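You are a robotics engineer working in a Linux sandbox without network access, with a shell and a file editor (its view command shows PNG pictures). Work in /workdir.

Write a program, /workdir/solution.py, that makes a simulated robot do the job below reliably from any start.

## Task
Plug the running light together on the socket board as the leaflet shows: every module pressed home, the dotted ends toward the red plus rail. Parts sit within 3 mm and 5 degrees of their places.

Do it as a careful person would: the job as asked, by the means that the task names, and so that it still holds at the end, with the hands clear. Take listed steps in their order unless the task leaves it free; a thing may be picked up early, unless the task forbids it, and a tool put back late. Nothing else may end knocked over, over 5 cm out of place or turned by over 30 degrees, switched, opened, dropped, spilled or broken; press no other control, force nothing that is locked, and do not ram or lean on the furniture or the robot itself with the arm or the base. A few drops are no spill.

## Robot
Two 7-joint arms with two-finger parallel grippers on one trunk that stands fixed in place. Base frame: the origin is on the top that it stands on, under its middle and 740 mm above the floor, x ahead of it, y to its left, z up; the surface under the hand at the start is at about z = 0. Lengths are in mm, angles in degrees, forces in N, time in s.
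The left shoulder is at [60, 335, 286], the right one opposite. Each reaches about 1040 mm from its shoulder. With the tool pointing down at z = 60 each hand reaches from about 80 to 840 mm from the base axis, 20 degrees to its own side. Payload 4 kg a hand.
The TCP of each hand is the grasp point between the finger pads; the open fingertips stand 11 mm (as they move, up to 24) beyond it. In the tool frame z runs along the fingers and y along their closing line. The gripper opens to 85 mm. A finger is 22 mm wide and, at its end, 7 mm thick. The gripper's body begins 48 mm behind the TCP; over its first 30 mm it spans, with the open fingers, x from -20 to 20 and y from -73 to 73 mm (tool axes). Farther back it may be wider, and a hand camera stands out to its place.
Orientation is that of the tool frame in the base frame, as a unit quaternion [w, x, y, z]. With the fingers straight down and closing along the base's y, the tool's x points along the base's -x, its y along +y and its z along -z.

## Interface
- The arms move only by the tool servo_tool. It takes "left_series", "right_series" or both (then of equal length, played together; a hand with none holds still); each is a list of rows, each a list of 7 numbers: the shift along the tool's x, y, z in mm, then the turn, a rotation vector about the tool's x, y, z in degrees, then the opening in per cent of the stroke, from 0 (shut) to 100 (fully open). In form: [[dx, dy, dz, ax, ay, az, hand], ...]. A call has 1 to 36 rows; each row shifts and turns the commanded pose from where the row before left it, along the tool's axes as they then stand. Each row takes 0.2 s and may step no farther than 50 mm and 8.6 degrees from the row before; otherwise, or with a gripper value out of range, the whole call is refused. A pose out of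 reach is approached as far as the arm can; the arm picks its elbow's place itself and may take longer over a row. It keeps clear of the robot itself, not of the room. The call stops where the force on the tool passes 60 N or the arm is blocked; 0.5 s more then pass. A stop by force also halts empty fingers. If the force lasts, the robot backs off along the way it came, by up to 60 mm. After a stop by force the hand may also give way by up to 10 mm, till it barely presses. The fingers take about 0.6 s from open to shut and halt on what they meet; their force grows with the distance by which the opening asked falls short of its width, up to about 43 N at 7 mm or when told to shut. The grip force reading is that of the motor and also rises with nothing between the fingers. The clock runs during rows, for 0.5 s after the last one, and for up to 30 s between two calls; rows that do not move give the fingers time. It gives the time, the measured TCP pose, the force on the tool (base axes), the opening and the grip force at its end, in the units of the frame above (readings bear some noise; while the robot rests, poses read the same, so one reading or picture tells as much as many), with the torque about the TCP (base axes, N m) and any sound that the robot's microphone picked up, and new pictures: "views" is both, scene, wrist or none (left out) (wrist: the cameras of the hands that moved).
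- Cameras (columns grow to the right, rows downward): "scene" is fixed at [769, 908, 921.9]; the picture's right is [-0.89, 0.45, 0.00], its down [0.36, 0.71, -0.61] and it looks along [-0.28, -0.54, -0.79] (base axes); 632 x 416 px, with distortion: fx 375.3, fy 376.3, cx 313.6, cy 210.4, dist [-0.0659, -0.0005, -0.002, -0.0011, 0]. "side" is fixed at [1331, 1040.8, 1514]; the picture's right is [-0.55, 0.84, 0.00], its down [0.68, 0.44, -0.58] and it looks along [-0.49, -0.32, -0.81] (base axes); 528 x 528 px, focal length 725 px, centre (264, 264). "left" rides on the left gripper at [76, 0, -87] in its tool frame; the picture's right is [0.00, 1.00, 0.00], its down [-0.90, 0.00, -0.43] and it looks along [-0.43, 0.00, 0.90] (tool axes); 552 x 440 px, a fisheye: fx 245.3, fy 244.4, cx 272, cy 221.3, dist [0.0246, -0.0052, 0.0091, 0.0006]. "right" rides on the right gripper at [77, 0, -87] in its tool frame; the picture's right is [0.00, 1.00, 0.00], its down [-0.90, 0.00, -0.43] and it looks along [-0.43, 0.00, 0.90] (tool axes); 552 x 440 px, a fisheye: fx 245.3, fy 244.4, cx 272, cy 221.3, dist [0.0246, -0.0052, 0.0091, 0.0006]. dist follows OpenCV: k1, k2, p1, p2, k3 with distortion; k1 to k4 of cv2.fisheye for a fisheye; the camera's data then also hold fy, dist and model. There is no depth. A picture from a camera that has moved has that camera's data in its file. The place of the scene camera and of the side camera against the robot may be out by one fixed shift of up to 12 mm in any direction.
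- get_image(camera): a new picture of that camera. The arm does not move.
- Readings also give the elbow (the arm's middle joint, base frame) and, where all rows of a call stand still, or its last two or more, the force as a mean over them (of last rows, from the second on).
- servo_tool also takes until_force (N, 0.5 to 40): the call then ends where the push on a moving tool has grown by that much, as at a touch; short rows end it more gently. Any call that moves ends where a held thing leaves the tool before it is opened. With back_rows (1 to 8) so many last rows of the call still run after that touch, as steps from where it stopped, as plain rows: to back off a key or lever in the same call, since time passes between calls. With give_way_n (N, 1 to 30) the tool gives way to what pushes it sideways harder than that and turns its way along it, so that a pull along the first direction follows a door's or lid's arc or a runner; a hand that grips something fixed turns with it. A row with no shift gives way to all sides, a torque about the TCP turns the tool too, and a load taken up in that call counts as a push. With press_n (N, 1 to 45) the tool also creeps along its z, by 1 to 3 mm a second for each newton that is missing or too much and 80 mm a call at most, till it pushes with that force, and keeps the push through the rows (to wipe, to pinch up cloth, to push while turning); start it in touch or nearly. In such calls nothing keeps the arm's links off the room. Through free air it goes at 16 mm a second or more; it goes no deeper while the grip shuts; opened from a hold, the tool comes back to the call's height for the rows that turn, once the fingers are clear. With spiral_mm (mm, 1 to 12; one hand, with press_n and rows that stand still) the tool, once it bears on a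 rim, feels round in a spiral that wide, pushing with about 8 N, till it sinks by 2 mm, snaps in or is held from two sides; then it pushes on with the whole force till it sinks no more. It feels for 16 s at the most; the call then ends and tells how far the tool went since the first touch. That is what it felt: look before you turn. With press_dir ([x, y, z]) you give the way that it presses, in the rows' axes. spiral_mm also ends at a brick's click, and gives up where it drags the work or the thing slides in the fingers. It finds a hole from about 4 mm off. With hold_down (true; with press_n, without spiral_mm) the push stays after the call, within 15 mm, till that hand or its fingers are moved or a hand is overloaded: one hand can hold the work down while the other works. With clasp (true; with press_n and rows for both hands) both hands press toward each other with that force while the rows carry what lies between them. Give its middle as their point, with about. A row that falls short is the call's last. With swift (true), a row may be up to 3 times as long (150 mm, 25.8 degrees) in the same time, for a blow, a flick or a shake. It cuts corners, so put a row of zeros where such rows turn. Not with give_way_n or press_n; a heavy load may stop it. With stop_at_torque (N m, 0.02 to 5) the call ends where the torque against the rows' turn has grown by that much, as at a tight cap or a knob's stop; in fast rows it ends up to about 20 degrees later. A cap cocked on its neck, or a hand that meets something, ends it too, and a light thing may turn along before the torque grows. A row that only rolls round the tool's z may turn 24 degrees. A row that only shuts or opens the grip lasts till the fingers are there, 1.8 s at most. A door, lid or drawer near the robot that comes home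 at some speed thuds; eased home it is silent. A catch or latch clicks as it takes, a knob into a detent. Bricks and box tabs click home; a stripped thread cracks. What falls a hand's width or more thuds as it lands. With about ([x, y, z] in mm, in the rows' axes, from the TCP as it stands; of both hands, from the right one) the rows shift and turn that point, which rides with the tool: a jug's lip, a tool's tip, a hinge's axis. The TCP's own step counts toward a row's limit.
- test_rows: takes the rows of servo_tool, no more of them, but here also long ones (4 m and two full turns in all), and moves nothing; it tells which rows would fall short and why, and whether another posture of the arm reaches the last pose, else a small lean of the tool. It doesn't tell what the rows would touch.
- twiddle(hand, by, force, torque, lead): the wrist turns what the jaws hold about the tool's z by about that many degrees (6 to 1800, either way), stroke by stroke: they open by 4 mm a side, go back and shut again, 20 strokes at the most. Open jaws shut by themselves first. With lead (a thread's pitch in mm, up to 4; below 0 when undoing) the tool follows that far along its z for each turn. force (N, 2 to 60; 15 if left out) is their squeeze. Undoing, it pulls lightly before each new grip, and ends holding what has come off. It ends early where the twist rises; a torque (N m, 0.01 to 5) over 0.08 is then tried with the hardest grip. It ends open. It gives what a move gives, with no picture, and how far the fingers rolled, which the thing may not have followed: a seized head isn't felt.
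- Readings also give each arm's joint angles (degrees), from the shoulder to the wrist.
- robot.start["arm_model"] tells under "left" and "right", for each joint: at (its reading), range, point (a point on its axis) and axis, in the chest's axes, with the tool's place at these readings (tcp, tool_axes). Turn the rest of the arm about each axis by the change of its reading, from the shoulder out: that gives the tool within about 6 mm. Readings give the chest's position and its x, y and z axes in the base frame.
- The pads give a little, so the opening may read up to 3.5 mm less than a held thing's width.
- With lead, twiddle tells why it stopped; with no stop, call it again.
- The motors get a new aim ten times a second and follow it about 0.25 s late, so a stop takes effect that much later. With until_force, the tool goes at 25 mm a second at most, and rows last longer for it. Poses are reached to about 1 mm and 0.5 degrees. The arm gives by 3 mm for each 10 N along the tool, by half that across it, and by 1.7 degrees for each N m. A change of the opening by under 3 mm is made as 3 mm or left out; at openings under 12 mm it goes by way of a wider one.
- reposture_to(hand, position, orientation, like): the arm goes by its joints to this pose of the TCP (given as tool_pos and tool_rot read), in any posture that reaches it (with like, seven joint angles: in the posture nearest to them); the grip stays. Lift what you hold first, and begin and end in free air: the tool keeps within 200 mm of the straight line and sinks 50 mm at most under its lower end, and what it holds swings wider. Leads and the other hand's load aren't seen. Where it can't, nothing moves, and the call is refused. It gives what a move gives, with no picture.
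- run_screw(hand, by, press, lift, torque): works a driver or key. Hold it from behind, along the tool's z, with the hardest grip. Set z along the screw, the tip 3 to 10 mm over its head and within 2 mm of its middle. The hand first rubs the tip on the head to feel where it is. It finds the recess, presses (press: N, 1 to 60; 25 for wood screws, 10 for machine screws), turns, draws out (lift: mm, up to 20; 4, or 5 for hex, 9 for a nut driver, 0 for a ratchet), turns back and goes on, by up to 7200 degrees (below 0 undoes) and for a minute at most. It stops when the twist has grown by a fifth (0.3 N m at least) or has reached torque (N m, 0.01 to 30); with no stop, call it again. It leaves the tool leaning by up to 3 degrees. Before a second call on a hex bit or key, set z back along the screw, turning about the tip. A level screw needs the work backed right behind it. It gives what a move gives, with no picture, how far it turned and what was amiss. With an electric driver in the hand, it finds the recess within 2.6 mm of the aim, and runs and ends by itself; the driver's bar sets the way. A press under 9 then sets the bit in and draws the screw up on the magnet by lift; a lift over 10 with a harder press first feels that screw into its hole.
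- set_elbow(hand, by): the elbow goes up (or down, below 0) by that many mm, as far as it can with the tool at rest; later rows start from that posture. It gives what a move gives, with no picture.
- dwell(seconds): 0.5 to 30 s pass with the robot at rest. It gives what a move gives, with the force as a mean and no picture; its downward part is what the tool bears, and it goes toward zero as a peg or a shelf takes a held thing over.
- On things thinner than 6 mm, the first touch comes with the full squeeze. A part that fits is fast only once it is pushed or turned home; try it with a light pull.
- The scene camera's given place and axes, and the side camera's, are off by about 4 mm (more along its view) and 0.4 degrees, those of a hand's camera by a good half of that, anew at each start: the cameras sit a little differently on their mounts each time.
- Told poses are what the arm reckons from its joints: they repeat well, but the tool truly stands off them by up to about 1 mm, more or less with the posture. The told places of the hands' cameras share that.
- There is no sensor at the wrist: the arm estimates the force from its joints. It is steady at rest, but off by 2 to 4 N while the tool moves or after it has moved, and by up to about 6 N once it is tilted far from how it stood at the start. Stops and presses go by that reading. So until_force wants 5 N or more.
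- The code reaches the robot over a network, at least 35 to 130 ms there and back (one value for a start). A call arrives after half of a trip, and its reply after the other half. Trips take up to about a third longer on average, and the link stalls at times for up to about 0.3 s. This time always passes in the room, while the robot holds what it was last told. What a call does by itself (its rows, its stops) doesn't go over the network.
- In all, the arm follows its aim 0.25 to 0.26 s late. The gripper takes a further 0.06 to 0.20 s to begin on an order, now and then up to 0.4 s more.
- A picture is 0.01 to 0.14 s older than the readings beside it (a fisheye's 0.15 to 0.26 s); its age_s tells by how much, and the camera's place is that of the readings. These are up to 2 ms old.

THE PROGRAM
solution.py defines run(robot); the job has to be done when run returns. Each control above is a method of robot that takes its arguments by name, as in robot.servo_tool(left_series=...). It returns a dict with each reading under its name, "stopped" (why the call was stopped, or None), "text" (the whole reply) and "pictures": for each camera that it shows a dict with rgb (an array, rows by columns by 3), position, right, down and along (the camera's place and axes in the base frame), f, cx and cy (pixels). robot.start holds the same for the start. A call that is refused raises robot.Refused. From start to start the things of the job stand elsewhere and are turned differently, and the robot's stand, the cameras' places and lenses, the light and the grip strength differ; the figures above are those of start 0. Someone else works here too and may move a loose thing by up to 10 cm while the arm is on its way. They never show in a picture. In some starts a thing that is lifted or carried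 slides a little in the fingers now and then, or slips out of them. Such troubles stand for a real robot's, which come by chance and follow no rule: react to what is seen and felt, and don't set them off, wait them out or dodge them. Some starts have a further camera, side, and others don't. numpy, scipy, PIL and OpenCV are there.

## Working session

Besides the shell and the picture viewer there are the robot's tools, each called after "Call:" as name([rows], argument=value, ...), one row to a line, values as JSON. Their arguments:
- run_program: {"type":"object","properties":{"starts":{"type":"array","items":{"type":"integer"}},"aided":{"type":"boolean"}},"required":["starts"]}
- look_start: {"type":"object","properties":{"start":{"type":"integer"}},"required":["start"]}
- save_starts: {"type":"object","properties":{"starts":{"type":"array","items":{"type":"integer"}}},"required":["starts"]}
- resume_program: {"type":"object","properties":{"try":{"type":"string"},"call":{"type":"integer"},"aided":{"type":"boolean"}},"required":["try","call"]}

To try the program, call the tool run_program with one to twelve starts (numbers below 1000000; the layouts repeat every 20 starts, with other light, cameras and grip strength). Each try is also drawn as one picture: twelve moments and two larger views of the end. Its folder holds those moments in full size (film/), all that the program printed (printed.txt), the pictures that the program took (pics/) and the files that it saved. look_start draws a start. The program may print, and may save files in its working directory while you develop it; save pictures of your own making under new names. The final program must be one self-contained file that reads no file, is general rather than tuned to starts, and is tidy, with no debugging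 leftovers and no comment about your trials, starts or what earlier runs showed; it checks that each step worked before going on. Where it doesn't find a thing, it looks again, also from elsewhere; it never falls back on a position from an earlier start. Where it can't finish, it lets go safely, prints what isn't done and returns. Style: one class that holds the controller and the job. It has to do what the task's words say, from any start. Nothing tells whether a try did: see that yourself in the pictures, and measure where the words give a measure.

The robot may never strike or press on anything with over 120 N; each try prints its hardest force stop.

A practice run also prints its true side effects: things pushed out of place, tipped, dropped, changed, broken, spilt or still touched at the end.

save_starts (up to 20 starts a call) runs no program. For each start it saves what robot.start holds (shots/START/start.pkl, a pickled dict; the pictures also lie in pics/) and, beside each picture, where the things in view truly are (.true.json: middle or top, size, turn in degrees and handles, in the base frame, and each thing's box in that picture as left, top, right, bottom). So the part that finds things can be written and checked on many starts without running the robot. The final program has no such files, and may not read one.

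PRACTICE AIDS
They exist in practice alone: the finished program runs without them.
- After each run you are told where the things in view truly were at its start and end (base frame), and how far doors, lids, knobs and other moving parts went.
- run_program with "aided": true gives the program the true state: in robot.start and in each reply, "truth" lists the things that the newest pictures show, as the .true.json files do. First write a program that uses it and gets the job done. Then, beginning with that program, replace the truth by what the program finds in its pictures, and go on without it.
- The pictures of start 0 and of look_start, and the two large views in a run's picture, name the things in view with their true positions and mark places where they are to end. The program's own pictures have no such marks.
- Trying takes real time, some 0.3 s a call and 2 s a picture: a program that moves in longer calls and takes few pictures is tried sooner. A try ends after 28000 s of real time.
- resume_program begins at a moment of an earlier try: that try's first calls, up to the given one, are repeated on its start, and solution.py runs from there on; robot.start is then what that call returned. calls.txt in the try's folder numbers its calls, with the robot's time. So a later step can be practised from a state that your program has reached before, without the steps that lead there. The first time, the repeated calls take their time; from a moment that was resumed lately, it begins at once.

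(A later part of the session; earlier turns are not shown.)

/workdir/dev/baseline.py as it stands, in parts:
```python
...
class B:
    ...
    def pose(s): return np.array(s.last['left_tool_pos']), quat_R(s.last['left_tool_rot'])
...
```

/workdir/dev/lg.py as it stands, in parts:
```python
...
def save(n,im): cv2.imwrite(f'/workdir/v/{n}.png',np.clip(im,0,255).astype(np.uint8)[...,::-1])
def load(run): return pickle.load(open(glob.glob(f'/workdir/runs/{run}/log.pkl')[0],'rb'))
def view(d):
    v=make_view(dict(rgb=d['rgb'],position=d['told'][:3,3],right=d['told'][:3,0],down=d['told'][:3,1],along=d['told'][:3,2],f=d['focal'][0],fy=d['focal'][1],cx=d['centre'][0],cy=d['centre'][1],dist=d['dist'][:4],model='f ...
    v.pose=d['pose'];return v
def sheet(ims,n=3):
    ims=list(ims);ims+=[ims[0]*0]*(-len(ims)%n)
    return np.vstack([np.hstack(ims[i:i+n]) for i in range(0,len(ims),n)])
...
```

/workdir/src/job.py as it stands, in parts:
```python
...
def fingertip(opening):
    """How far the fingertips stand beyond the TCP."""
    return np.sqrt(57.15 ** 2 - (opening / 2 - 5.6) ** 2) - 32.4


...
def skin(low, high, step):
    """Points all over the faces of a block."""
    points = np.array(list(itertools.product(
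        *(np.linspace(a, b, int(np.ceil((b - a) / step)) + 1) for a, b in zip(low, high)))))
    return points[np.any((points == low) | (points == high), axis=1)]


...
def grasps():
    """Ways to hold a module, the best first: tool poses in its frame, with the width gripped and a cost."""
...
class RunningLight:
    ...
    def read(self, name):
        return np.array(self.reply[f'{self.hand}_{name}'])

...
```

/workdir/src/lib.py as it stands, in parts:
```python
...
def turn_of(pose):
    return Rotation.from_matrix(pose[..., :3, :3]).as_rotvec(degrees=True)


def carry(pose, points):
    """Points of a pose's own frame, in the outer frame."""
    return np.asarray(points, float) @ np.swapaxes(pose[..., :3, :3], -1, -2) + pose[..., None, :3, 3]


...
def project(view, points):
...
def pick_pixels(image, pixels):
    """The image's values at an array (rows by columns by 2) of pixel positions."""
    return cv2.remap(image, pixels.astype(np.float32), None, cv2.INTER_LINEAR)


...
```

```bash
cd /workdir/src; cat job.py
```

```text
# ---------------------------------------------------------------- the hand and what is in its way

STROKE = 85.0
DOWN = frame(turn=(180, 0, 0))
TABLE = -BOARD[2]
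CLEAR = BODY[2] + DOME + 15
RELIEF_HALF = np.array([520, 420])


def pointing_down(position, heading, lean=0.0):
    """A tool pose with the camera toward the heading; a positive lean turns the fingers that way too."""
    return frame(position, (0, 0, heading)) @ DOWN @ frame(turn=(0, lean, 0))


def fingertip(opening):
    """How far the fingertips stand beyond the TCP."""
    return np.sqrt(57.15 ** 2 - (opening / 2 - 5.6) ** 2) - 32.4


def corners(low, high):
    return np.array(list(itertools.product(*zip(low, high))), float)


def skin(low, high, step):
    """Points all over the faces of a block."""
    points = np.array(list(itertools.product(
        *(np.linspace(a, b, int(np.ceil((b - a) / step)) + 1) for a, b in zip(low, high)))))
    return points[np.any((points == low) | (points == high), axis=1)]


@functools.lru_cache(None)
def hand_outline(opening):
    """Points on the fingers, their linkage, the gripper's body and its camera, in the tool's frame."""
    tip, gap = fingertip(opening) + 1.3, opening / 2
    finger = np.vstack([skin((-11, gap, tip - 38), (11, gap + 7.5, tip), 6),
                        skin((-20, 0, -70), (20, gap + 10, tip - 39), 12),
                        skin((-14, gap, -70), (14, gap + 30, tip - 42), 12),
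                        skin((-20, gap, -85), (20, 73, -48), 15)])
    return np.vstack([finger, finger * [1, -1, 1], skin((-42, -45, -190), (42, 45, -70), 18),
                      skin((42, -25, -120), (101, 25, -77), 15)])


def module_blocks(kind):
    """The corners of the blocks that a module is made of."""
    x, y, z = BODY / [2, 2, 1]
    blocks = [corners((-x, -y, -z), (x, y, 0)), corners((-2, -11.5, -z - PIN), (2, 11.5, -z))]
    return blocks + [corners((-5, -5, 0), (5, 5, DOME))] * (kind.symbol == 'lamp')


@functools.lru_cache(None)
def grasps():
    """Ways to hold a module, the best first: tool poses in its frame, with the width gripped and a cost."""
    found = []
    middle = frame((0, 0, -BODY[2] / 2))
    for heading in (0, 90, 180, 270):
        lengthwise = heading % 180 == 0
        width, half = (BODY[1], BODY[0] / 2) if lengthwise else (BODY[0], BODY[1] / 2)
        face = grid(half, BODY[2] / 2, 1).reshape(-1, 3)[:, [0, 2, 1]]
        for lean, aside, depth in itertools.product(range(-180, 180, 5), (-6, -3, 0, 3, 6), (8, 4, 0, -4)):
            tip = pointing_down((0, 0, 0), 0, lean) @ frame((aside, 0, depth))
            x, _, z = carry(inv(tip), face).T
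            touched = face[(np.abs(x) < 11) & (z < 0)]
            if len(touched) > 150:
                cost = (lengthwise + max(lean / 12, -lean / 8) + (550 - len(touched)) / 100 + abs(touched[:, 0].mean()) / 2)
                pose = middle @ frame(turn=(0, 0, heading)) @ tip @ frame((0, 0, -fingertip(width)))
                found.append(SimpleNamespace(pose=pose, width=width, opening=width + (9 if lengthwise else 13),
                                             cost=cost, way=(heading, lean)))
    return sorted(found, key=lambda grasp: grasp.cost)


def leaflet_height(y):
    """The leaflet leans back from somewhere behind the plus rail; this much is kept clear for it."""
    return TABLE + np.clip(2.7 * (y - 115), 0, 260)


def headroom(relief, points):
    """How far the lowest of the points stands over the relief."""
    cells = np.clip(np.round(points[..., :2]).astype(int) + RELIEF_HALF, 0, 2 * RELIEF_HALF)
    return np.min(points[..., 2] - relief[cells[..., 1], cells[..., 0]], axis=-1)


def swing_and_heading(pose):
    """Splits a tool's orientation: how it is tipped from straight down, and where it faced before that."""
    axis = np.cross([0, 0, -1], pose[:3, 2])
    swing = axis / (norm(axis) + 1e-12) * np.degrees(np.arctan2(norm(axis), -pose[2, 2]))
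    upright = frame(turn=-swing) @ pose
    return swing, np.degrees(np.arctan2(upright[1, 0], upright[0, 0]))


def wrapped(angle):
    return (angle + 180) % 360 - 180


def eased(length, turn):
    """The shares of a move that its rows reach, with a gentle start and end."""
    count = int(np.ceil(np.pi / 2 * max(length / 36, turn / 7, np.sqrt(length) / 2.5, 1)))
    return (1 - np.cos(np.linspace(0, np.pi, count + 1)[1:])) / 2


class RunningLight:
    """Controls one arm and does the job with it. Once the board is found, poses are in the board's frame."""

    def __init__(self, robot):
        self.robot = robot
        self.reply = robot.start
        self.hand = 'left'
        self.opening = STROKE
        self.board = np.eye(4)
        self.mount = np.eye(4)
        self.white = None
        self.places = []
        self.modules = []
        self.slots = []
        self.racks = []
        self.held = None

    # ------------------------------------------------------------ readings

    def read(self, name):
        return np.array(self.reply[f'{self.hand}_{name}'])

    def tool(self):
        pose = frame(self.read('tool_pos'))
        pose[:3, :3] = Rotation.from_quat(np.roll(self.read('tool_rot'), -1)).as_matrix()
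        return inv(self.board) @ pose

    def look(self):
        view = make_view(self.robot.get_image(camera=self.hand)['pictures'][self.hand])
        view.pose = inv(self.board) @ view.told @ self.mount
        return view

    # ------------------------------------------------------------ the arm's reach

    def shoulder(self):
        joints = np.array(self.robot.start['arm_model'][self.hand]['point'])
        return carry(inv(self.board), [joints[1] + self.robot.start['chest position']])[0]

    def wrist(self, pose):
        arm = self.robot.start['arm_model'][self.hand]
        return pose[..., :3, 3] - norm(np.subtract(arm['tcp'], arm['point'][5])) * pose[..., :3, 2]

    def spare_reach(self, pose):
        """By how much the arm could stretch farther at this tool pose."""
        shoulder, elbow, wrist = np.array(self.robot.start['arm_model'][self.hand]['point'])[[1, 3, 5]]
        return norm(elbow - shoulder) + norm(wrist - elbow) - 15 - norm(self.wrist(pose) - self.shoulder(), axis=-1)

    def within_reach(self, pose):
        """The pose, leant toward the shoulder as far as the reach needs."""
        axis = np.cross([0, 0, 1], self.shoulder() - pose[:3, 3])
        for lean in range(0, 40, 2):
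            leant = frame(turn=axis / norm(axis) * lean) @ pose
            leant[:3, 3] = pose[:3, 3]
            if self.spare_reach(leant) > 0:
                break
        return leant

    def elbow_droop(self):
        """How far the elbow is under the highest point that it could have with the tool where it is."""
        line = self.wrist(self.tool()) - self.shoulder()
        line /= norm(line)
        elbow = carry(inv(self.board), [self.read('elbow')])[0] - self.shoulder()
        out = elbow - (elbow @ line) * line
        return float(norm(out) * np.sqrt(1 - line[2] ** 2) - out[2])

    def wrist_roll(self, pose):
        """About the angle that the arm's last joint takes at this pose, and the heading that goes with it."""
        def bearing(pose):
            x, y, _ = pose[:3, 3] - self.shoulder()
            return np.degrees(np.arctan2(y, x))

        now = self.tool()
        heading, roll = swing_and_heading(now)[1], self.read('joint angles')[6]
        swept = wrapped(bearing(pose) - bearing(now))
        new_roll = wrapped(roll + swept - (swing_and_heading(pose)[1] - heading))
        return new_roll, heading + swept - (new_roll - roll)

    # ------------------------------------------------------------ moves

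    def rows(self, poses):
        steps = inv([self.tool()] + poses[:-1]) @ poses
        return [[*map(float, step[:3, 3]), *map(float, turn_of(step)), 100 * self.opening / STROKE] for step in steps]

    def servo(self, poses, rest=0, until_force=None):
        """One row for each pose, then rows at rest. Tells whether the force that was asked for came up."""
        rows = self.rows(poses + poses[-1:] * rest)
        options = {'until_force': until_force} if until_force else {}
        for first in range(0, len(rows), 36):
            self.reply = self.robot.servo_tool(**{f'{self.hand}_series': rows[first:first + 36]}, **options)
            stopped = self.reply['stopped']
            if stopped and until_force and 'as was asked' in stopped:
                return True
            if stopped:
                raise RuntimeError(stopped)
        return False

    def straight(self, start, goal, shares=None):
        """Poses on the straight way between two."""
        shift, turn = goal[:3, 3] - start[:3, 3], turn_of(inv(start) @ goal)
        shares = eased(norm(shift), norm(turn)) if shares is None else shares
        return [frame(share * shift) @ start @ frame(turn=share * turn) for share in shares]

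    def above(self, pose, outline=None):
        """The pose, raised till the hand and what it holds pass over everything on the table."""
        if outline is None:
            outline = hand_outline(self.opening or self.held.width)
            if self.held:
                outline = np.vstack([outline, carry(self.held.pose, np.vstack(module_blocks(self.held.module.kind)))])
        points = carry(pose, outline)
        return raised(pose, max(0.0, np.max(np.maximum(CLEAR, leaflet_height(points[:, 1]) + 15) - points[:, 2])))

    def across(self, start, goal):
        """Poses between two that are far apart, turning the way that the wrist allows."""
        ends = [np.r_[pose[:3, 3], swing_and_heading(pose)[0], self.wrist_roll(pose)[1]] for pose in (start, goal)]
        change = ends[1] - ends[0]
        poses = []
        for share in eased(norm(change[:3]), norm(change[3:])):
            at = ends[0] + share * change
            poses.append(frame(at[:3], at[3:6]) @ pointing_down((0, 0, 0), at[6]))
        return poses

    def travel(self, goal):
        """Goes up, then over to the goal or to where it is safe above it, and comes to rest."""
        start = self.tool()
        top = self.above(start)
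        poses = self.straight(start, top) if top[2, 3] > start[2, 3] + 3 else []
        self.servo(poses + [self.above(pose) for pose in self.across(top, self.above(goal))], rest=3)
        if self.elbow_droop() > 12:
            self.reply = self.robot.set_elbow(hand=self.hand, by=self.elbow_droop())
            self.note('elbow', self.read('joint angles'), self.elbow_droop(), self.reply['stopped'])
            self.servo(self.straight(self.tool(), self.above(goal)), rest=2)

    def settle(self, goal):
        """A short straight move, repeated where the joints stick."""
        for _ in range(3):
            self.servo(self.straight(self.tool(), goal), rest=2)
            if norm((self.tool() - goal)[:2, 3]) < 0.5:
                break

    def push(self, goal, force, step=3.0):
        """Creeps to the goal. Tells whether the force grew by that much on the way."""
        start = self.tool()
        count = int(np.ceil(norm((goal - start)[:3, 3]) / step))
        return self.servo(self.straight(start, goal, np.linspace(0, 1, count + 1)[1:]), rest=1, until_force=force)

    def set_fingers(self, opening):
        self.opening = opening
        self.servo([self.tool()], rest=1)

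    # ------------------------------------------------------------ the board

    def look_from(self, position, heading, lean=0.0):
        self.travel(self.within_reach(pointing_down(position, heading, lean)))
        return self.look()

    def find_board(self):
        """Finds the board, its plus rail and the hand that is nearer to it."""
        views = [make_view(picture) for picture in self.robot.start['pictures'].values()]
        for lookout in ((450, 400), (450, -400), (600, 150), (300, 600), (300, -600), None):
            plane = frame((450, 0, BOARD[2]))
            guesses = [guess for view in views for guess in match_board(view, plane, 750, 3, range(0, 180, 3))]
            for _, guess in sorted(guesses, key=lambda guess: -guess[0])[:2]:
                if self.confirm_board(guess):
                    return
            if lookout:
                self.board, self.hand = np.eye(4), 'left' if lookout[1] > 0 else 'right'
                views = [self.look_from((*lookout, 330), 180)]
        raise RuntimeError('the socket board was not found')

    def confirm_board(self, guess):
        self.board, self.hand = np.eye(4), 'left' if guess[1, 3] > 0 else 'right'
        pose = min((guess @ pointing_down((0, 0, 290), heading) for heading in (90, -90)),
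                   key=lambda pose: norm(turn_of(inv(self.tool()) @ pose)))
        self.travel(self.within_reach(pose))
        view = self.look()
        for score, board in match_board(view, guess, 210, 1.5, np.arange(-6, 6.1, 0.5))[:1]:
            if score > 0.5:
                rails = [rectify(view, board @ frame((0, y, 0)), 130, 4, 1).mean((0, 1)) for y in (83.5, -83.5)]
                redder = (rails[0] - rails[1]) @ [1, 0, -1] > 0
                self.board = board @ frame(turn=(0, 0, 0 if redder else 180))
                return True
        return False

    def calibrate(self):
        """Works out from the holes where the board and the hand's camera truly are; reads the places."""
        views = [self.look_from(*viewpoint) for viewpoint in (
            ((0, 20, 190), -90), ((-80, 20, 130), -90, 20), ((80, 10, 130), -90, -20),
            ((30, -10, 140), 180), ((0, -40, 140), 90))]
        prior = np.array([5, 5, 3, 2, 3, 3, 3, 1, 1, 1])
        for reach in (12, 4):
            sightings = [find_holes(view, np.eye(4), reach) for view in views]
            if sum(len(holes) > 20 for holes, _ in sightings) < 3:
                raise RuntimeError("the board's holes were not found")
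            board, mount = self.board, self.mount

            def misfit(change):
                self.board = board @ frame(change[:3], (0, 0, change[3]))
                self.mount = mount @ frame(change[4:7], change[7:])
                for view in views:
                    view.pose = inv(self.board) @ view.told @ self.mount
                return np.concatenate([(project(view, holes) - pixels).ravel()
                                       for view, (holes, pixels) in zip(views, sightings)] + [change / prior])

            misfit(least_squares(misfit, np.zeros(10), loss='soft_l1', f_scale=0.5).x)
        self.read_places(views[0])

    def read_places(self, view):
        """Each place is outlined in the colour of the module that belongs there."""
        self.white = np.median(rectify(view, np.eye(4), 150, 90, 2), (0, 1))
        wanted = [kind for kind in KINDS for _ in range(kind.count)]
        unlike = []
        for place in PLACES:
            across = rectify(view, frame(place), 15, 12, 0.25).mean(0)
            ground = across[np.abs(np.abs(np.linspace(-15, 15, len(across))) - 6) < 1].mean(0)
            sides = across[8:28], across[-28:-8]
            tint = 1 - np.mean([side[side.sum(1).argmin()] for side in sides], 0) / ground
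            unlike.append([colour_gap(tint, 0.7 * (1 - kind.colour)) - norm(tint) for kind in wanted])
        self.places = [SimpleNamespace(kind=wanted[k], pose=frame(PLACES[i] + [0, 0, BODY[2]]), module=None)
                       for i, k in zip(*linear_sum_assignment(unlike))]

    # ------------------------------------------------------------ the modules

    def missing(self):
        return [kind for kind in KINDS if sum(module.kind is kind for module in self.modules) < kind.count]

    def forget(self, module):
        self.modules = [other for other in self.modules if other is not module]

    def look_round(self, spot):
        """Views of a spot from above and from all four sides."""
        self.opening = STROKE
        return [self.look_from(spot + np.array(offset), heading, lean) for offset, heading, lean in (
            ((0, 65, 110), -90, 0), ((110, 55, 90), -90, 0), ((-110, 55, 90), -90, 0),
            ((0, -14, 100), -90, -15), ((0, 14, 100), 90, -15))]

    def survey(self):
        """Finds the modules in their racks: first at the board's ends, then all round it."""
        top = TABLE + RACK_HEIGHT + BODY[2]
        for x, y in ((-250, 0), (250, 0), (-230, -30), (230, -30), (0, -190), (-230, -190), (230, -190),
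                     (-400, 0), (400, 0)):
            if not self.missing():
                break
            views = [self.look_from((x + aside, y + 45, top + 120), -90) for aside in (0, -40 * np.sign(x + 1))]
            for kind, pose in find_upright(views, frame((x, y, top)), 125, self.white):
                known = any(norm((module.pose - pose)[:2, 3]) < 15 for module in self.modules)
                if kind in self.missing() and not known and np.any(np.abs(pose[:2, 3]) > BOARD[:2] / 2):
                    self.modules.append(SimpleNamespace(kind=kind, pose=pose, place=None))
        self.slots = [module.pose for module in self.modules]
        for side in (-1, 1):
            spots = np.array([slot[:2, 3] for slot in self.slots if slot[0, 3] * side > 0])
            if len(spots):
                reach = np.abs(spots[:, 1]).max() + 24
                self.racks.append(corners((spots[:, 0].min() - 16, -reach, TABLE),
                                          (spots[:, 0].max() + 16, reach, TABLE + RACK_HEIGHT)))

    def relief(self, without=None):
        """The height of all that stands on the table, a cell to the millimetre."""
        blocks = [corners((*-BOARD[:2] / 2, TABLE), (*BOARD[:2] / 2, 0))] + self.racks
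        blocks += [carry(module.pose, block) for module in self.modules if module is not without
                   for block in module_blocks(module.kind)]
        relief = np.full(2 * RELIEF_HALF[::-1] + 1, TABLE, np.float32)
        for block in sorted(blocks, key=lambda block: block[:, 2].max()):
            cells = np.round(block[:, :2] + RELIEF_HALF).astype(np.int32)
            cv2.fillConvexPoly(relief, cv2.convexHull(cells), float(block[:, 2].max()))
        ys = np.arange(len(relief))[:, None] - RELIEF_HALF[1]
        return np.maximum(cv2.dilate(relief, np.ones((3, 3), np.uint8)), leaflet_height(ys))

    def can_hold(self, pose, grasp, relief, lift):
        """Whether the hand has room and reach at this pose and on the way down to it."""
        return (headroom(relief, carry(pose, hand_outline(grasp.opening))) > 2
                and self.spare_reach(raised(pose, lift)) > 0 and abs(self.wrist_roll(pose)[0]) < 168)

    def plan(self, module, goals):
        """The best grasp that takes the module to one of the goal poses, as (grasp, goal), or None."""
        relief = self.relief(module)
        poses = np.array([grasp.pose for grasp in grasps()])
        costs = np.array([grasp.cost for grasp in grasps()])

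        def open_to(pose):
            tools = pose @ poses
            return (tools[:, 2, 2] < -0.55) & (self.spare_reach(tools) > 0)

        at_pick = open_to(module.pose)
        options = sorted((costs[k] + 0.5 * (goal @ poses[k])[1, 0] + 0.2 * (module.pose @ poses[k])[1, 0] + norm((goal - module.pose)[:3, 3]) / 1000, k, g)
                         for g, goal in enumerate(goals) for k in np.flatnonzero(at_pick & open_to(goal)))
        refused = set()
        for _, k, g in options:
            grasp, goal = grasps()[k], goals[g]
            ends = module.pose @ grasp.pose, goal @ grasp.pose
            if (grasp.way, g) in refused or len(refused) > 30:
                continue
            if all(self.can_hold(end, grasp, relief, CLEAR + BODY[2] + PIN - held[2, 3])
                   for end, held in zip(ends, (module.pose, goal))):
                if self.arm_follows(ends):
                    return grasp, goal
                refused.add((grasp.way, g))
        return None

    def arm_follows(self, ends):
        """Asks the robot whether its arm can go down to these poses, one after the other."""
        poses = [self.tool()]
        for end in ends:
            top = raised(end, 75)
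            way = self.across(poses[-1], top)
            poses += way[::-max(1, len(way) // 5)][::-1] + [end, top]
        reply = self.robot.test_rows(**{f'{self.hand}_series': self.rows(poses[1:])})
        return 'fall short' not in reply['text']

    def pick(self, module, grasp):
        """Looks at the module once more, and grips it."""
        self.opening = grasp.opening
        self.travel(module.pose @ grasp.pose)
        pose, edges, symbol = fit_module(module.kind, [self.look()], module.pose, (2, 2, 0.3, 0, 0, 2))
        self.note('pick', module.kind.name, grasp.way, (inv(module.pose) @ pose)[:3, 3], edges, symbol)
        if symbol < 0.5:
            self.forget(module)
            raise RuntimeError(f'the {module.kind.name} is not where it was')
        module.pose = pose
        goal = pose @ grasp.pose
        self.settle(raised(goal, self.tool()[2, 3] - goal[2, 3] - 15))
        if self.push(goal, 12, step=5):
            self.note('met', (inv(goal) @ self.tool())[:3, 3], self.read('contact_force'), self.read('opening'), self.reply['stopped'])
            self.look()
            raise RuntimeError(f'the fingers met something beside the {module.kind.name}')
        self.held = SimpleNamespace(module=module, pose=inv(grasp.pose), width=grasp.width, opening=grasp.opening)
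        self.set_fingers(0)
        self.note('grip', (inv(goal) @ self.tool())[:3, 3], self.read('opening'), self.read('contact_force'))
        if not self.holding():
            raise RuntimeError(f'the {module.kind.name} is not in the fingers')

    def holding(self):
        return abs(self.read('opening') - self.held.width + 0.5) < 3.5

    def see_held(self):
        """Measures how the module sits in the fingers now. Gives how far its pins are from where they were thought."""
        held, view, tool = self.held, self.look(), self.tool()
        closing = np.abs(held.pose[1, :3])
        guess = tool @ held.pose
        fits = [fit_module(held.module.kind, [view], guess, np.r_[(1 - closing) * shift + 0.7 * closing, turn * closing + 0.3])
                for shift, turn in (((1.5, 1.5, 5), 0.7), (6, 10))]
        pose, edges, symbol = fits[int(sum(fits[1][1:]) > sum(fits[0][1:]) + 0.12)]
        self.note('held', (inv(guess) @ pose)[:3, 3], turn_of(inv(guess) @ pose), edges, symbol, sum(fits[1][1:]) - sum(fits[0][1:]))
        if not self.holding():
            raise RuntimeError(f'the {held.module.kind.name} has left the fingers')
        held.pose = inv(tool) @ pose
        pins = [[0, 0, -BODY[2] - PIN]]
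        return norm(carry(pose, pins) - carry(guess, pins))

    def held_at(self):
        return self.tool() @ self.held.pose

    def enter(self, goal):
        """Sets the held module's pins into the holes under the goal pose."""
        self.travel(goal @ inv(self.held.pose))
        self.see_held()
        for nudge in ((0, 0), (0, 0), (0, 1.8), (0, -1.8), (1.8, 0), (-1.8, 0)):
            aim = goal @ frame((*nudge, 0))
            for _ in range(3):
                self.settle(raised(aim, PIN + 6) @ inv(self.held.pose))
                if self.see_held() < 0.8:
                    break
            self.note('aim', (inv(aim) @ self.held_at())[:3, 3])
            self.push(raised(aim, PIN - 8) @ inv(self.held.pose), 14)
            self.note('entered', (inv(goal) @ self.held_at())[:3, 3], self.read('contact_force'), self.reply['stopped'])
            if (self.held_at() - goal)[2, 3] < PIN - 3.5:
                return
            self.servo(self.straight(self.tool(), raised(self.tool(), 10)))
        raise RuntimeError(f"the {self.held.module.kind.name}'s pins did not find their holes")

    def press(self, goal, force):
        """Presses the held module down till the push has reached that force."""
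        left = (self.held_at() - goal)[2, 3]
        self.push(raised(self.tool(), -left - force / 2 - 3), max(6.0, force - max(0.0, self.read('contact_force')[2])))
        self.note('pressed', (inv(goal) @ self.held_at())[:3, 3], bool(self.reply['stopped']), self.reply.get('heard'))

    def let_go(self, pose):
        held, self.held = self.held, None
        held.module.pose = pose
        self.set_fingers(held.opening)
        self.travel(self.tool())

    def standing_height(self, module, view):
        """How far over its seat a module on the board stands, or None if the view doesn't show it there."""
        pose, edges, symbol = fit_module(module.kind, [view], raised(module.place.pose, 1), (0.3, 0.3, 3, 0, 0, 0.3))
        self.note('standing', module.kind.name, (pose - module.place.pose)[:3, 3], edges, symbol)
        return (pose - module.place.pose)[2, 3] if symbol > 0.5 else None

    def advance(self, kind):
        """Takes one module of this kind to a place that is still free."""
        free = [place for place in self.places if place.kind is kind and not place.module]
        loose = [module for module in self.modules if module.kind is kind and not module.place]
        turns = (0,) if kind.symbol in DOTTED else (0, 180)
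        goals = [place.pose @ frame(turn=(0, 0, turn)) for place in free for turn in turns]
        for module in sorted(loose, key=lambda module: norm(module.pose[:3, 3] - self.shoulder())):
            plan = self.plan(module, goals)
            if plan:
                grasp, goal = plan
                self.pick(module, grasp)
                self.enter(goal)
                self.press(goal, 26)
                module.place = min(free, key=lambda place: norm((place.pose - goal)[:3, 3]))
                module.place.module = module
                self.let_go(goal)
                self.standing_height(module, self.look())
                return
        raise RuntimeError(f'no way to take a {kind.name} to its place')

    def note(self, *things):
        pass

    def do_job(self):
        self.find_board()
        self.calibrate()
        self.survey()
        self.note('board', self.board[:3, 3], turn_of(self.board), self.mount[:3, 3], turn_of(self.mount), len(self.modules))
        self.note([(p.kind.name[:3], *p.pose[:2, 3].astype(int).tolist()) for p in self.places])
        for kind in KINDS:
            for _ in range(kind.count):
                try:
                    self.advance(kind)
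                except RuntimeError as trouble:
                    print(trouble)
                    self.note('TROUBLE', trouble)
                    if self.held:
                        self.forget(self.held.module)
                        if self.holding():
                            self.travel(pointing_down((0, -170, 60), -90))
                            self.push(raised(self.tool(), -80), 8)
                        self.let_go(np.eye(4))
                    self.travel(self.tool())
        self.look_from((0, 20, 190), -90)
```

```bash
cd /workdir/src; cat footer.py footer_drops.py build.sh; cat ../dev/lg.py
```

```text
def run(robot):
    import pickle, time, traceback
    np.set_printoptions(suppress=True, precision=2, linewidth=250)
    job = RunningLight(robot)
    notes = open('notes.txt', 'w')
    views = []
    t0 = time.process_time()

    def note(*things):
        print(f"{job.reply['time']:.0f} v{len(views) - 1}", *(f'{t:.2f}' if isinstance(t, (float, np.floating)) else t for t in things), file=notes, flush=True)
    job.note = note
    look = job.look

    def logged():
        v = look()
        views.append(dict(rgb=v.rgb.astype(np.uint8), told=v.told, pose=v.pose, focal=v.focal, centre=v.centre, dist=v.dist, tool=job.tool(),
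                          held=job.held and job.held.pose, board=job.board, joints=job.read('joint angles')))
        return v
    job.look = logged
    try:
        job.do_job()
    except Exception:
        traceback.print_exc(); note('CRASH', traceback.format_exc())
    note('cpu', time.process_time() - t0)
    pickle.dump(dict(views=views, modules=[(m.kind.name, m.pose) for m in job.modules], board=job.board, white=job.white, racks=job.racks), open('log.pkl', 'wb'))


def run(robot):
    import pickle, time, traceback
    np.set_printoptions(suppress=True, precision=2, linewidth=250)
    job = RunningLight(robot)
    notes = open('notes.txt', 'w')
    views = []
    cases = []
    rng = np.random.default_rng(int(robot.start['pictures']['left']['rgb'].astype(int).sum()))

    def note(*things):
        print(f"{job.reply['time']:.0f} v{len(views) - 1}", *(f'{t:.2f}' if isinstance(t, (float, np.floating)) else t for t in things), file=notes, flush=True)
    job.note = note
    look = job.look

    def logged():
        v = look()
        views.append(dict(rgb=v.rgb.astype(np.uint8), told=v.told, pose=v.pose, focal=v.focal, centre=v.centre, dist=v.dist, tool=job.tool(),
                          held=job.held and job.held.pose, board=job.board, joints=job.read('joint angles')))
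        return v
    job.look = logged
    try:
        job.find_board(); job.calibrate(); job.survey()
        late = rng.random() < 0.6
        if late:
            for kind in KINDS:
                for _ in range(kind.count - 1):
                    try:
                        job.advance(kind)
                    except RuntimeError as e:
                        note('TROUBLE', e)
                        if job.held:
                            raise
                        job.travel(job.tool())
        order = list(rng.permutation(len(KINDS)))
        for k in order:
            kind = KINDS[k]
            try:
                module = [m for m in job.modules if m.kind is kind and not m.place][0]
                place = [p for p in job.places if p.kind is kind and not p.module][0]
                grasp, goal = job.plan(module, [place.pose])
                job.pick(module, grasp)
            except Exception as e:
                note('TROUBLE', e); job.held = None; job.opening = max(job.opening, 45); job.travel(job.tool()); continue
            start = job.tool(); top = job.above(start)
            way = [job.above(p) for p in job.across(top, job.above(goal @ grasp.pose))]
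            poses = job.straight(start, top) + way
            n = len(poses) - int(rng.integers(0, len(way)))
            rows = job.rows(poses + poses[-1:] * 3)[:n + 2]
            for r in rows[n - 1:]:
                r[6] = 100 * (grasp.width + 8) / 85
            for f in range(0, len(rows), 36):
                job.reply = robot.servo_tool(left_series=rows[f:f + 36])
            job.held = None; job.forget(module); job.opening = 50
            at = job.tool()[:3, 3] * [1, 1, 0]
            first = len(views)
            job.look_round(at)
            cases.append(dict(kind=kind.name, at=at, views=list(range(first, len(views))), modules=[(m.kind.name, m.pose) for m in job.modules]))
            note('drop', kind.name, at)
    except Exception:
        traceback.print_exc(); note('CRASH', traceback.format_exc())
    pickle.dump(dict(views=views, cases=cases, modules=[(m.kind.name, m.pose) for m in job.modules], board=job.board, white=job.white, racks=job.racks), open('log.pkl', 'wb'))
cd /workdir/src; cat vision.py job.py ${1:-footer.py} > ../solution.py; cat vision.py job.py > lib.py; python3 -c "import lib"
import sys,pickle,glob; sys.path.insert(0,'/workdir/src')
from lib import *
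np.set_printoptions(suppress=True,precision=2,linewidth=200)
KN={k.name:k for k in KINDS}
def save(n,im): cv2.imwrite(f'/workdir/v/{n}.png',np.clip(im,0,255).astype(np.uint8)[...,::-1])
def load(run): return pickle.load(open(glob.glob(f'/workdir/runs/{run}/log.pkl')[0],'rb'))
def view(d):
    v=make_view(dict(rgb=d['rgb'],position=d['told'][:3,3],right=d['told'][:3,0],down=d['told'][:3,1],along=d['told'][:3,2],f=d['focal'][0],fy=d['focal'][1],cx=d['centre'][0],cy=d['centre'][1],dist=d['dist'][:4],model='fisheye'))
    v.pose=d['pose'];return v
def sheet(ims,n=3):
    ims=list(ims);ims+=[ims[0]*0]*(-len(ims)%n)
    return np.vstack([np.hstack(ims[i:i+n]) for i in range(0,len(ims),n)])
def overlay(v,pose,kind,z=4,w=45,h=50):
    pts=project(v,carry(pose,body_edges()[0])); c=pts.mean(0).astype(int)
    x0,y0=c[0]-w,c[1]-h
    im=cv2.getRectSubPix(np.clip(v.rgb,0,255).astype(np.uint8),(2*w,2*h),(x0+w-.5,y0+h-.5))
    im=cv2.resize(im,None,fx=z,fy=z,interpolation=cv2.INTER_CUBIC)
    for p in pts: cv2.circle(im,tuple(np.round((p-[x0,y0]+.5)*z-.5).astype(int)),1,(0,255,0),-1)
    top,ink=symbol_samples(kind.symbol)
    for p in project(v,carry(pose,top[ink>.55])): cv2.circle(im,tuple(np.round((p-[x0,y0]+.5)*z-.5).astype(int)),0,(255,0,255),-1)
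    return im
if __name__=='__main__':
    L=load(sys.argv[1]);save('a',sheet([L['views'][int(i)]['rgb'] for i in sys.argv[2:]],min(3,len(sys.argv)-2)))
```

```bash
cd /workdir/src; sh build.sh; ls ../runs | tail -40; ls ../dev ../v | head -80; grep -h "met " ../runs/00[89]*/notes.txt | cut -c1-200
```

```text
002_start0
003_start0
004_start0
005_start1
005_start10
005_start11
005_start13
005_start2
005_start3
005_start4
005_start5
005_start6
005_start7
005_start8
005_start9
006_start0
007_start1
008_start1
008_start4
009_start0
009_start11
009_start3
009_start5
009_start7
009_start8
../dev:
base.py
baseline.py
cache1.pkl
cache10.pkl
cache11.pkl
cache13.pkl
cache2.pkl
cache3.pkl
cache4.pkl
cache5.pkl
cache6.pkl
cache7.pkl
cache8.pkl
cache9.pkl
data.py
geo.py
lg.py
seated.pkl
t1.py
t10.py
t11.py
t12.py
t13.py
t14.py
t15.py
t16.py
t2.py
t3.py
t4.py
t5.py
t6.py
t7.py
t8.py
t9.py
tops.pkl

../v:
a.png
b.png
scene0.png
scene18.png
scene9.png
581 v83 met [  3.88   0.87 -15.56] [-1.   0.2  1.7] 44.5 stopped in row 9 (left hand): the force on the tool changed by as much as was asked; the commanded pose now lies on the row's line, as far alon
581 v84 TROUBLE the fingers met something beside the green lamp
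179 v24 met [ -0.15   1.76 -38.21] [-0.9  0.7  1.7] 31.6 stopped in row 4 (left hand): the force on the tool changed by as much as was asked; the commanded pose now lies on the row's line, as far alon
179 v25 TROUBLE the fingers met something beside the brown resistor
194 v26 met [  3.46   0.82 -15.57] [-0.6  1.1  1.9] 44.8 stopped in row 9 (left hand): the force on the tool changed by as much as was asked; the commanded pose now lies on the row's line, as far alon
194 v27 TROUBLE the fingers met something beside the green lamp
334 v46 met [ -1.62   1.44 -25.7 ] [-0.9  0.8  1.6] 31.6 stopped in row 6 (left hand): the force on the tool changed by as much as was asked; the commanded pose now lies on the row's line, as far alon
334 v47 TROUBLE the fingers met something beside the yellow lamp
650 v94 met [-4.45  2.34 -9.8 ] [-1.7  1.2 -1.1] 32.3 stopped in row 9 (left hand): the force on the tool changed by as much as was asked; the commanded pose now lies on the row's line, as far along a
650 v95 TROUBLE the fingers met something beside the yellow lamp
404 v54 met [  3.11  -0.09 -15.53] [ 1.1 -1.   1.3] 44.4 stopped in row 8 (left hand): the force on the tool changed by as much as was asked; the commanded pose now lies on the row's line, as far alon
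404 v55 TROUBLE the fingers met something beside the green lamp
571 v88 met [  4.31   0.38 -16.65] [-0.3 -0.5  3.5] 44.1 stopped in row 9 (left hand): the force on the tool changed by as much as was asked; the commanded pose now lies on the row's line, as far alon
571 v89 TROUBLE the fingers met something beside the transistor
580 v90 met [  3.92  -0.13 -16.77] [-1.   0.6  1.8] 44.1 stopped in row 9 (left hand): the force on the tool changed by as much as was asked; the commanded pose now lies on the row's line, as far alon
580 v91 TROUBLE the fingers met something beside the green lamp
```

View /workdir/start0/pics/000_scene.png

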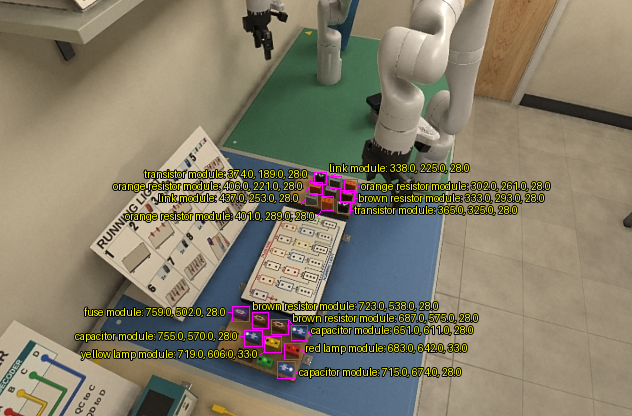

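```bash
cd /workdir/dev; grep -l "met " ../runs/00[89]*/notes.txt; grep -B2 "met .* 44\.[0-9] " ../runs/00[89]*/notes.txt | cut -c1-150; cat > t20.py <<'E'
from lg import *
ims=[]
for run,i in (('009_start0',26),('009_start0',27)):
    L=load(run); d=L['views'][i]; print(d['tool'][:3,3], turn_of(d['tool']))
    ims.append(cv2.resize(d['rgb'],None,fx=1.6,fy=1.6,interpolation=cv2.INTER_CUBIC))
save('a',sheet(ims,2))
E
python3 t20.py
```

```text
../runs/009_start0/notes.txt
../runs/009_start3/notes.txt
../runs/009_start5/notes.txt
../runs/009_start7/notes.txt
../runs/009_start8/notes.txt
../runs/009_start0/notes.txt-571 v82 drop orange resistor [26.77 44.44  0.  ]
../runs/009_start0/notes.txt-576 v83 pick green lamp (180, 10) [0.72 0.17 0.11] 0.73 0.95
../runs/009_start0/notes.txt:581 v83 met [  3.88   0.87 -15.56] [-1.   0.2  1.7] 44.5 stopped in row 9 (left hand): the force on the tool changed by a
--
../runs/009_start3/notes.txt-179 v25 TROUBLE the fingers met something beside the brown resistor
../runs/009_start3/notes.txt-187 v26 pick green lamp (180, 10) [0.92 0.34 0.1 ] 0.69 0.96
../runs/009_start3/notes.txt:194 v26 met [  3.46   0.82 -15.57] [-0.6  1.1  1.9] 44.8 stopped in row 9 (left hand): the force on the tool changed by a
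--
../runs/009_start7/notes.txt-394 v53 drop fuse [-177.19   67.87    0.  ]
../runs/009_start7/notes.txt-399 v54 pick green lamp (180, 10) [ 0.35 -0.75  0.17] 0.69 0.96
../runs/009_start7/notes.txt:404 v54 met [  3.11  -0.09 -15.53] [ 1.1 -1.   1.3] 44.4 stopped in row 8 (left hand): the force on the tool changed by a
--
../runs/009_start8/notes.txt-561 v87 drop brown resistor [-167.42   29.78    0.  ]
../runs/009_start8/notes.txt-567 v88 pick transistor (0, 15) [-0.39 -0.12  0.03] 0.69 0.94
../runs/009_start8/notes.txt:571 v88 met [  4.31   0.38 -16.65] [-0.3 -0.5  3.5] 44.1 stopped in row 9 (left hand): the force on the tool changed by a
../runs/009_start8/notes.txt-571 v89 TROUBLE the fingers met something beside the transistor
../runs/009_start8/notes.txt-576 v90 pick green lamp (180, 10) [-0.37  1.    0.07] 0.72 0.96
../runs/009_start8/notes.txt:580 v90 met [  3.92  -0.13 -16.77] [-1.   0.6  1.8] 44.1 stopped in row 9 (left hand): the force on the tool changed by a
[-45.07  54.66  51.54] [ 127.16 -127.29    0.73]
[-44.85  54.16  52.34] [ 126.92 -127.38   -0.71]
```

```bash
cd /workdir/dev; cat > t20.py <<'E'
from lg import *
ims=[]
for run,i in (('009_start0',84),('009_start3',27)):
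    L=load(run); d=L['views'][i]; print(d['tool'][:3,3], turn_of(d['tool']))
    ims.append(cv2.resize(d['rgb'],None,fx=1.6,fy=1.6,interpolation=cv2.INTER_CUBIC))
    for n,p in L['modules']:
        if norm(p[:2,3]-d['tool'][:2,3])<70: print(n, (inv(d['tool'])@p)[:3,3], p[:3,3])
save('a',sheet(ims,2))
for g in grasps():
    if g.way==(180,10): print(g.pose[:3,3],g.cost)
E
python3 t20.py
```

```text
[-289.7   -24.48   41.84] [  -0.06 -169.65   -1.2 ]
green lamp [-1.37 -1.09 16.26] [-291.28  -25.34   25.58]
[-289.39  -24.25   41.13] [  -0.33 -169.82   -0.  ]
capacitor [ -0.17 -52.06  16.58] [-292.35  -76.3    24.8 ]
yellow lamp [-43.78  -0.29   8.08] [-247.73  -24.71   25.44]
green lamp [-0.91 -0.82 16.29] [-291.38  -25.06   24.94]
[ 2.69 -0.    0.26] 3.0201943198804186
[-0.26 -0.    0.78] 3.2392671394799057
[ 0.43 -0.    4.72] 3.806750700280112
[ 3.39 -0.    4.2 ] 3.814065040650407
[ 5.65 -0.   -0.26] 3.9165671641791047
[ 1.13 -0.    8.66] 4.538246225319396
[ 4.08 -0.    8.14] 4.650137457044674
[-3.22 -0.    1.3 ] 4.658857412653447
[ 6.34 -0.    3.68] 4.769755351681957
[-2.52 -0.    5.24] 5.105875139353401
[ 8.6  -0.   -0.78] 5.312195608782435
[ 1.82 -0.   12.6 ] 5.3717054263565895
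[ 4.77 -0.   12.08] 5.4877258566978195
[-1.83 -0.    9.18] 5.5664868603042885
[ 7.03 -0.    7.62] 5.627979002624672
[ 9.29 -0.    3.16] 6.040307503075031
[-1.13 -0.   13.12] 6.048195211786372
[ 7.73 -0.   11.56] 6.429279279279279
[ 9.99 -0.    7.1 ] 6.776190476190476
[10.68 -0.   11.04] 7.4438562091503275
```

View /workdir/v/a.png

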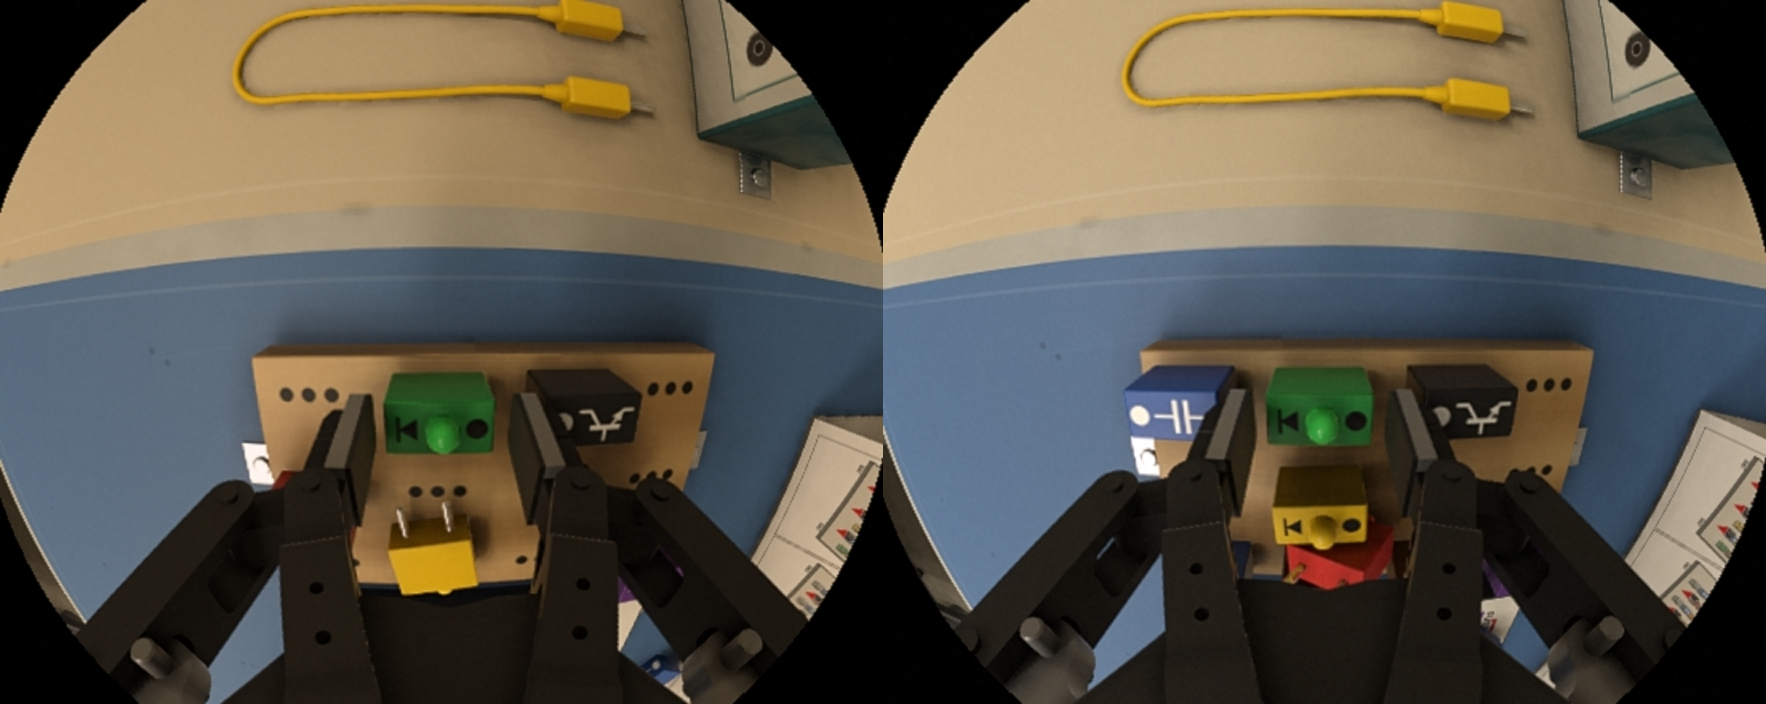

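```bash
cd /workdir/dev; cat > t21.py <<'E'
from lg import *
L=load('009_start0'); d=L['views'][84]; v=view(d)
ims=[]
for x in (7,11):
    # plane: u = tool y, v = tool z
    ys=np.arange(-75,75,0.15); zs=np.arange(-60,28,0.15)
    Y,Z=np.meshgrid(ys,zs)
    P=np.stack([0*Y+x,Y,Z],-1)
    im=pick_pixels(v.rgb,project(v,carry(d['tool'],P)))
    im=np.clip(255*(im/255)**0.55,0,255).copy()
    for y in range(-70,71,10):
        cv2.line(im,(int((y+75)/.15),0),(int((y+75)/.15),im.shape[0]),(255,0,0) if y else (255,255,0),1)
    for z in range(-60,28,10):
        cv2.line(im,(0,int((z+60)/.15)),(im.shape[1],int((z+60)/.15)),(255,0,0) if z else (255,255,0),1)
    ims.append(im)
save('a',np.vstack(ims)); print(fingertip(44.5))
E
python3 t21.py
```

```text
22.270833174554788
```

View /workdir/v/a.png

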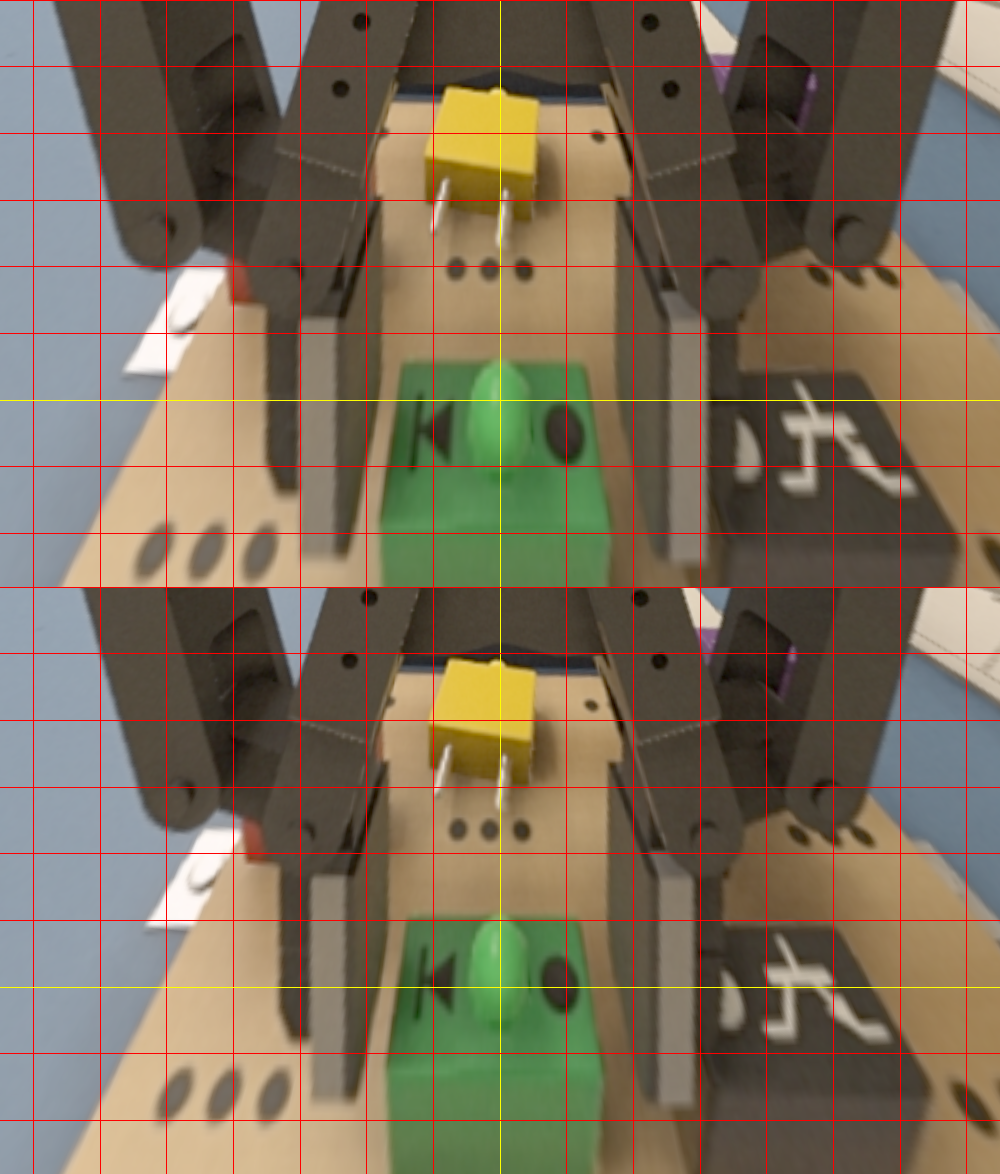

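```bash
cd /workdir/src; python3 - <<'E'
s=open('job.py').read()
s=s.replace("""    finger = np.vstack([skin((-11, gap, tip - 38), (11, gap + 7.5, tip), 6),
""","""    finger = np.vstack([skin((-11, gap, tip - 38), (11, gap + 7.5, tip), 6),
                        skin((-8, gap + 7, tip - 38), (8, gap + 13, tip - 8), 6),
""")
open('job.py','w').write(s)
E
sh build.sh; ls ../runs/009_start0 ../runs/009_start0/pics | head -30; ls ../runs/009_start0/film | head -20; python3 -c "
import json,glob
f=sorted(glob.glob('/workdir/shots/0/pics/*.true.json'))[0]; print(open(f).read()[:900])"; cd ../dev; python3 - <<'E'
from lg import *
for s in (0,3,5,7,8,11):
    L=load(f'009_start{s}'); print(s,[(c['kind'][:6],c['at'][:2].astype(int).tolist()) for c in L['cases']])
E
```

```text
../runs/009_start0:
calls.txt
film
film.png
log.pkl
notes.txt
pics
printed.txt
solution.py

../runs/009_start0/pics:
000_left.json
000_left.png
000_right.json
000_right.png
000_scene.json
000_scene.png
000_side.json
000_side.png
003_left.json
003_left.png
005_left.json
005_left.png
008_left.json
008_left.png
010_left.json
010_left.png
013_left.json
013_left.png
018_left.json
00_0s.png
01_28s.png
02_80s.png
03_107s.png
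04_137s.png
05_172s.png
06_229s.png
07_284s.png
08_359s.png
09_448s.png
10_589s.png
11_728s.png
{"time_s": 0.0, "things": [{"name": "fuse module", "centre": [759.0, 502.0, 28.0], "size": [19.0, 35.0, 45.0], "yaw": -135.0, "tilt": 0, "foot_top_z": [5.0, 50.0], "box": [264, 317, 280, 337]}, {"name": "orange resistor module", "centre": [406.0, 221.0, 28.0], "size": [19.0, 35.0, 45.0], "yaw": -135.0, "tilt": 0, "foot_top_z": [5.0, 50.0], "box": [98, 163, 123, 189]}, {"name": "brown resistor module", "centre": [687.0, 575.0, 28.0], "size": [19.0, 35.0, 45.0], "yaw": -135.0, "tilt": 0, "foot_top_z": [5.0, 50.0], "box": [297, 293, 318, 316]}, {"name": "capacitor module", "centre": [755.0, 570.0, 28.0], "size": [19.0, 35.0, 45.0], "yaw": -135.0, "tilt": 0, "foot_top_z": [5.0, 50.0], "box": [293, 316, 312, 336]}, {"name": "red lamp module", "centre": [683.0, 642.0, 33.0], "size": [19.0, 35.0, 55.0], "yaw": 45.0, "tilt": 0, "foot_top_z": [5.0, 60.0], "box": [328, 291, 350, 314]}, {"name": "l
0 [('link', [39, -18]), ('capaci', [57, -3]), ('yellow', [-183, -21]), ('brown ', [-151, 30]), ('orange', [26, 44]), ('red la', [-46, -2]), ('fuse', [-193, 72]), ('transi', [-75, -44])]
3 [('red la', [-200, -59]), ('capaci', [-89, -4]), ('transi', [-191, -6]), ('orange', [129, 35]), ('fuse', [-134, 51]), ('link', [147, -35])]
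5 [('transi', [-69, -45]), ('brown ', [25, 51]), ('link', [95, -2]), ('fuse', [-162, 64]), ('red la', [-133, -32]), ('orange', [21, 45]), ('capaci', [89, 3]), ('green ', [-127, -14])]
7 [('brown ', [-132, 8]), ('yellow', [44, -1]), ('red la', [-173, -47]), ('capaci', [-95, -3]), ('orange', [134, -8]), ('transi', [-70, -47]), ('fuse', [-177, 67]), ('link', [-2, -46])]
8 [('fuse', [-154, 62]), ('yellow', [44, -1]), ('orange', [123, 35]), ('link', [180, 19]), ('brown ', [-167, 29]), ('capaci', [-39, -24]), ('red la', [-118, -28])]
11 [('capaci', [-163, -51]), ('red la', [-44, 0]), ('link', [-48, -42]), ('transi', [-146, -21]), ('orange', [234, 25]), ('yellow', [44, -1]), ('brown ', [-130, 35]), ('fuse', [-149, 60]), ('green ', [-92, -14])]
```

```bash
cd /workdir/dev; python3 - <<'E'
from lg import *
L=load('009_start5'); c=L['cases'][-2]
save('a',sheet([L['views'][i]['rgb'] for i in c['views']],3))
E
```

```text
(no output)
```

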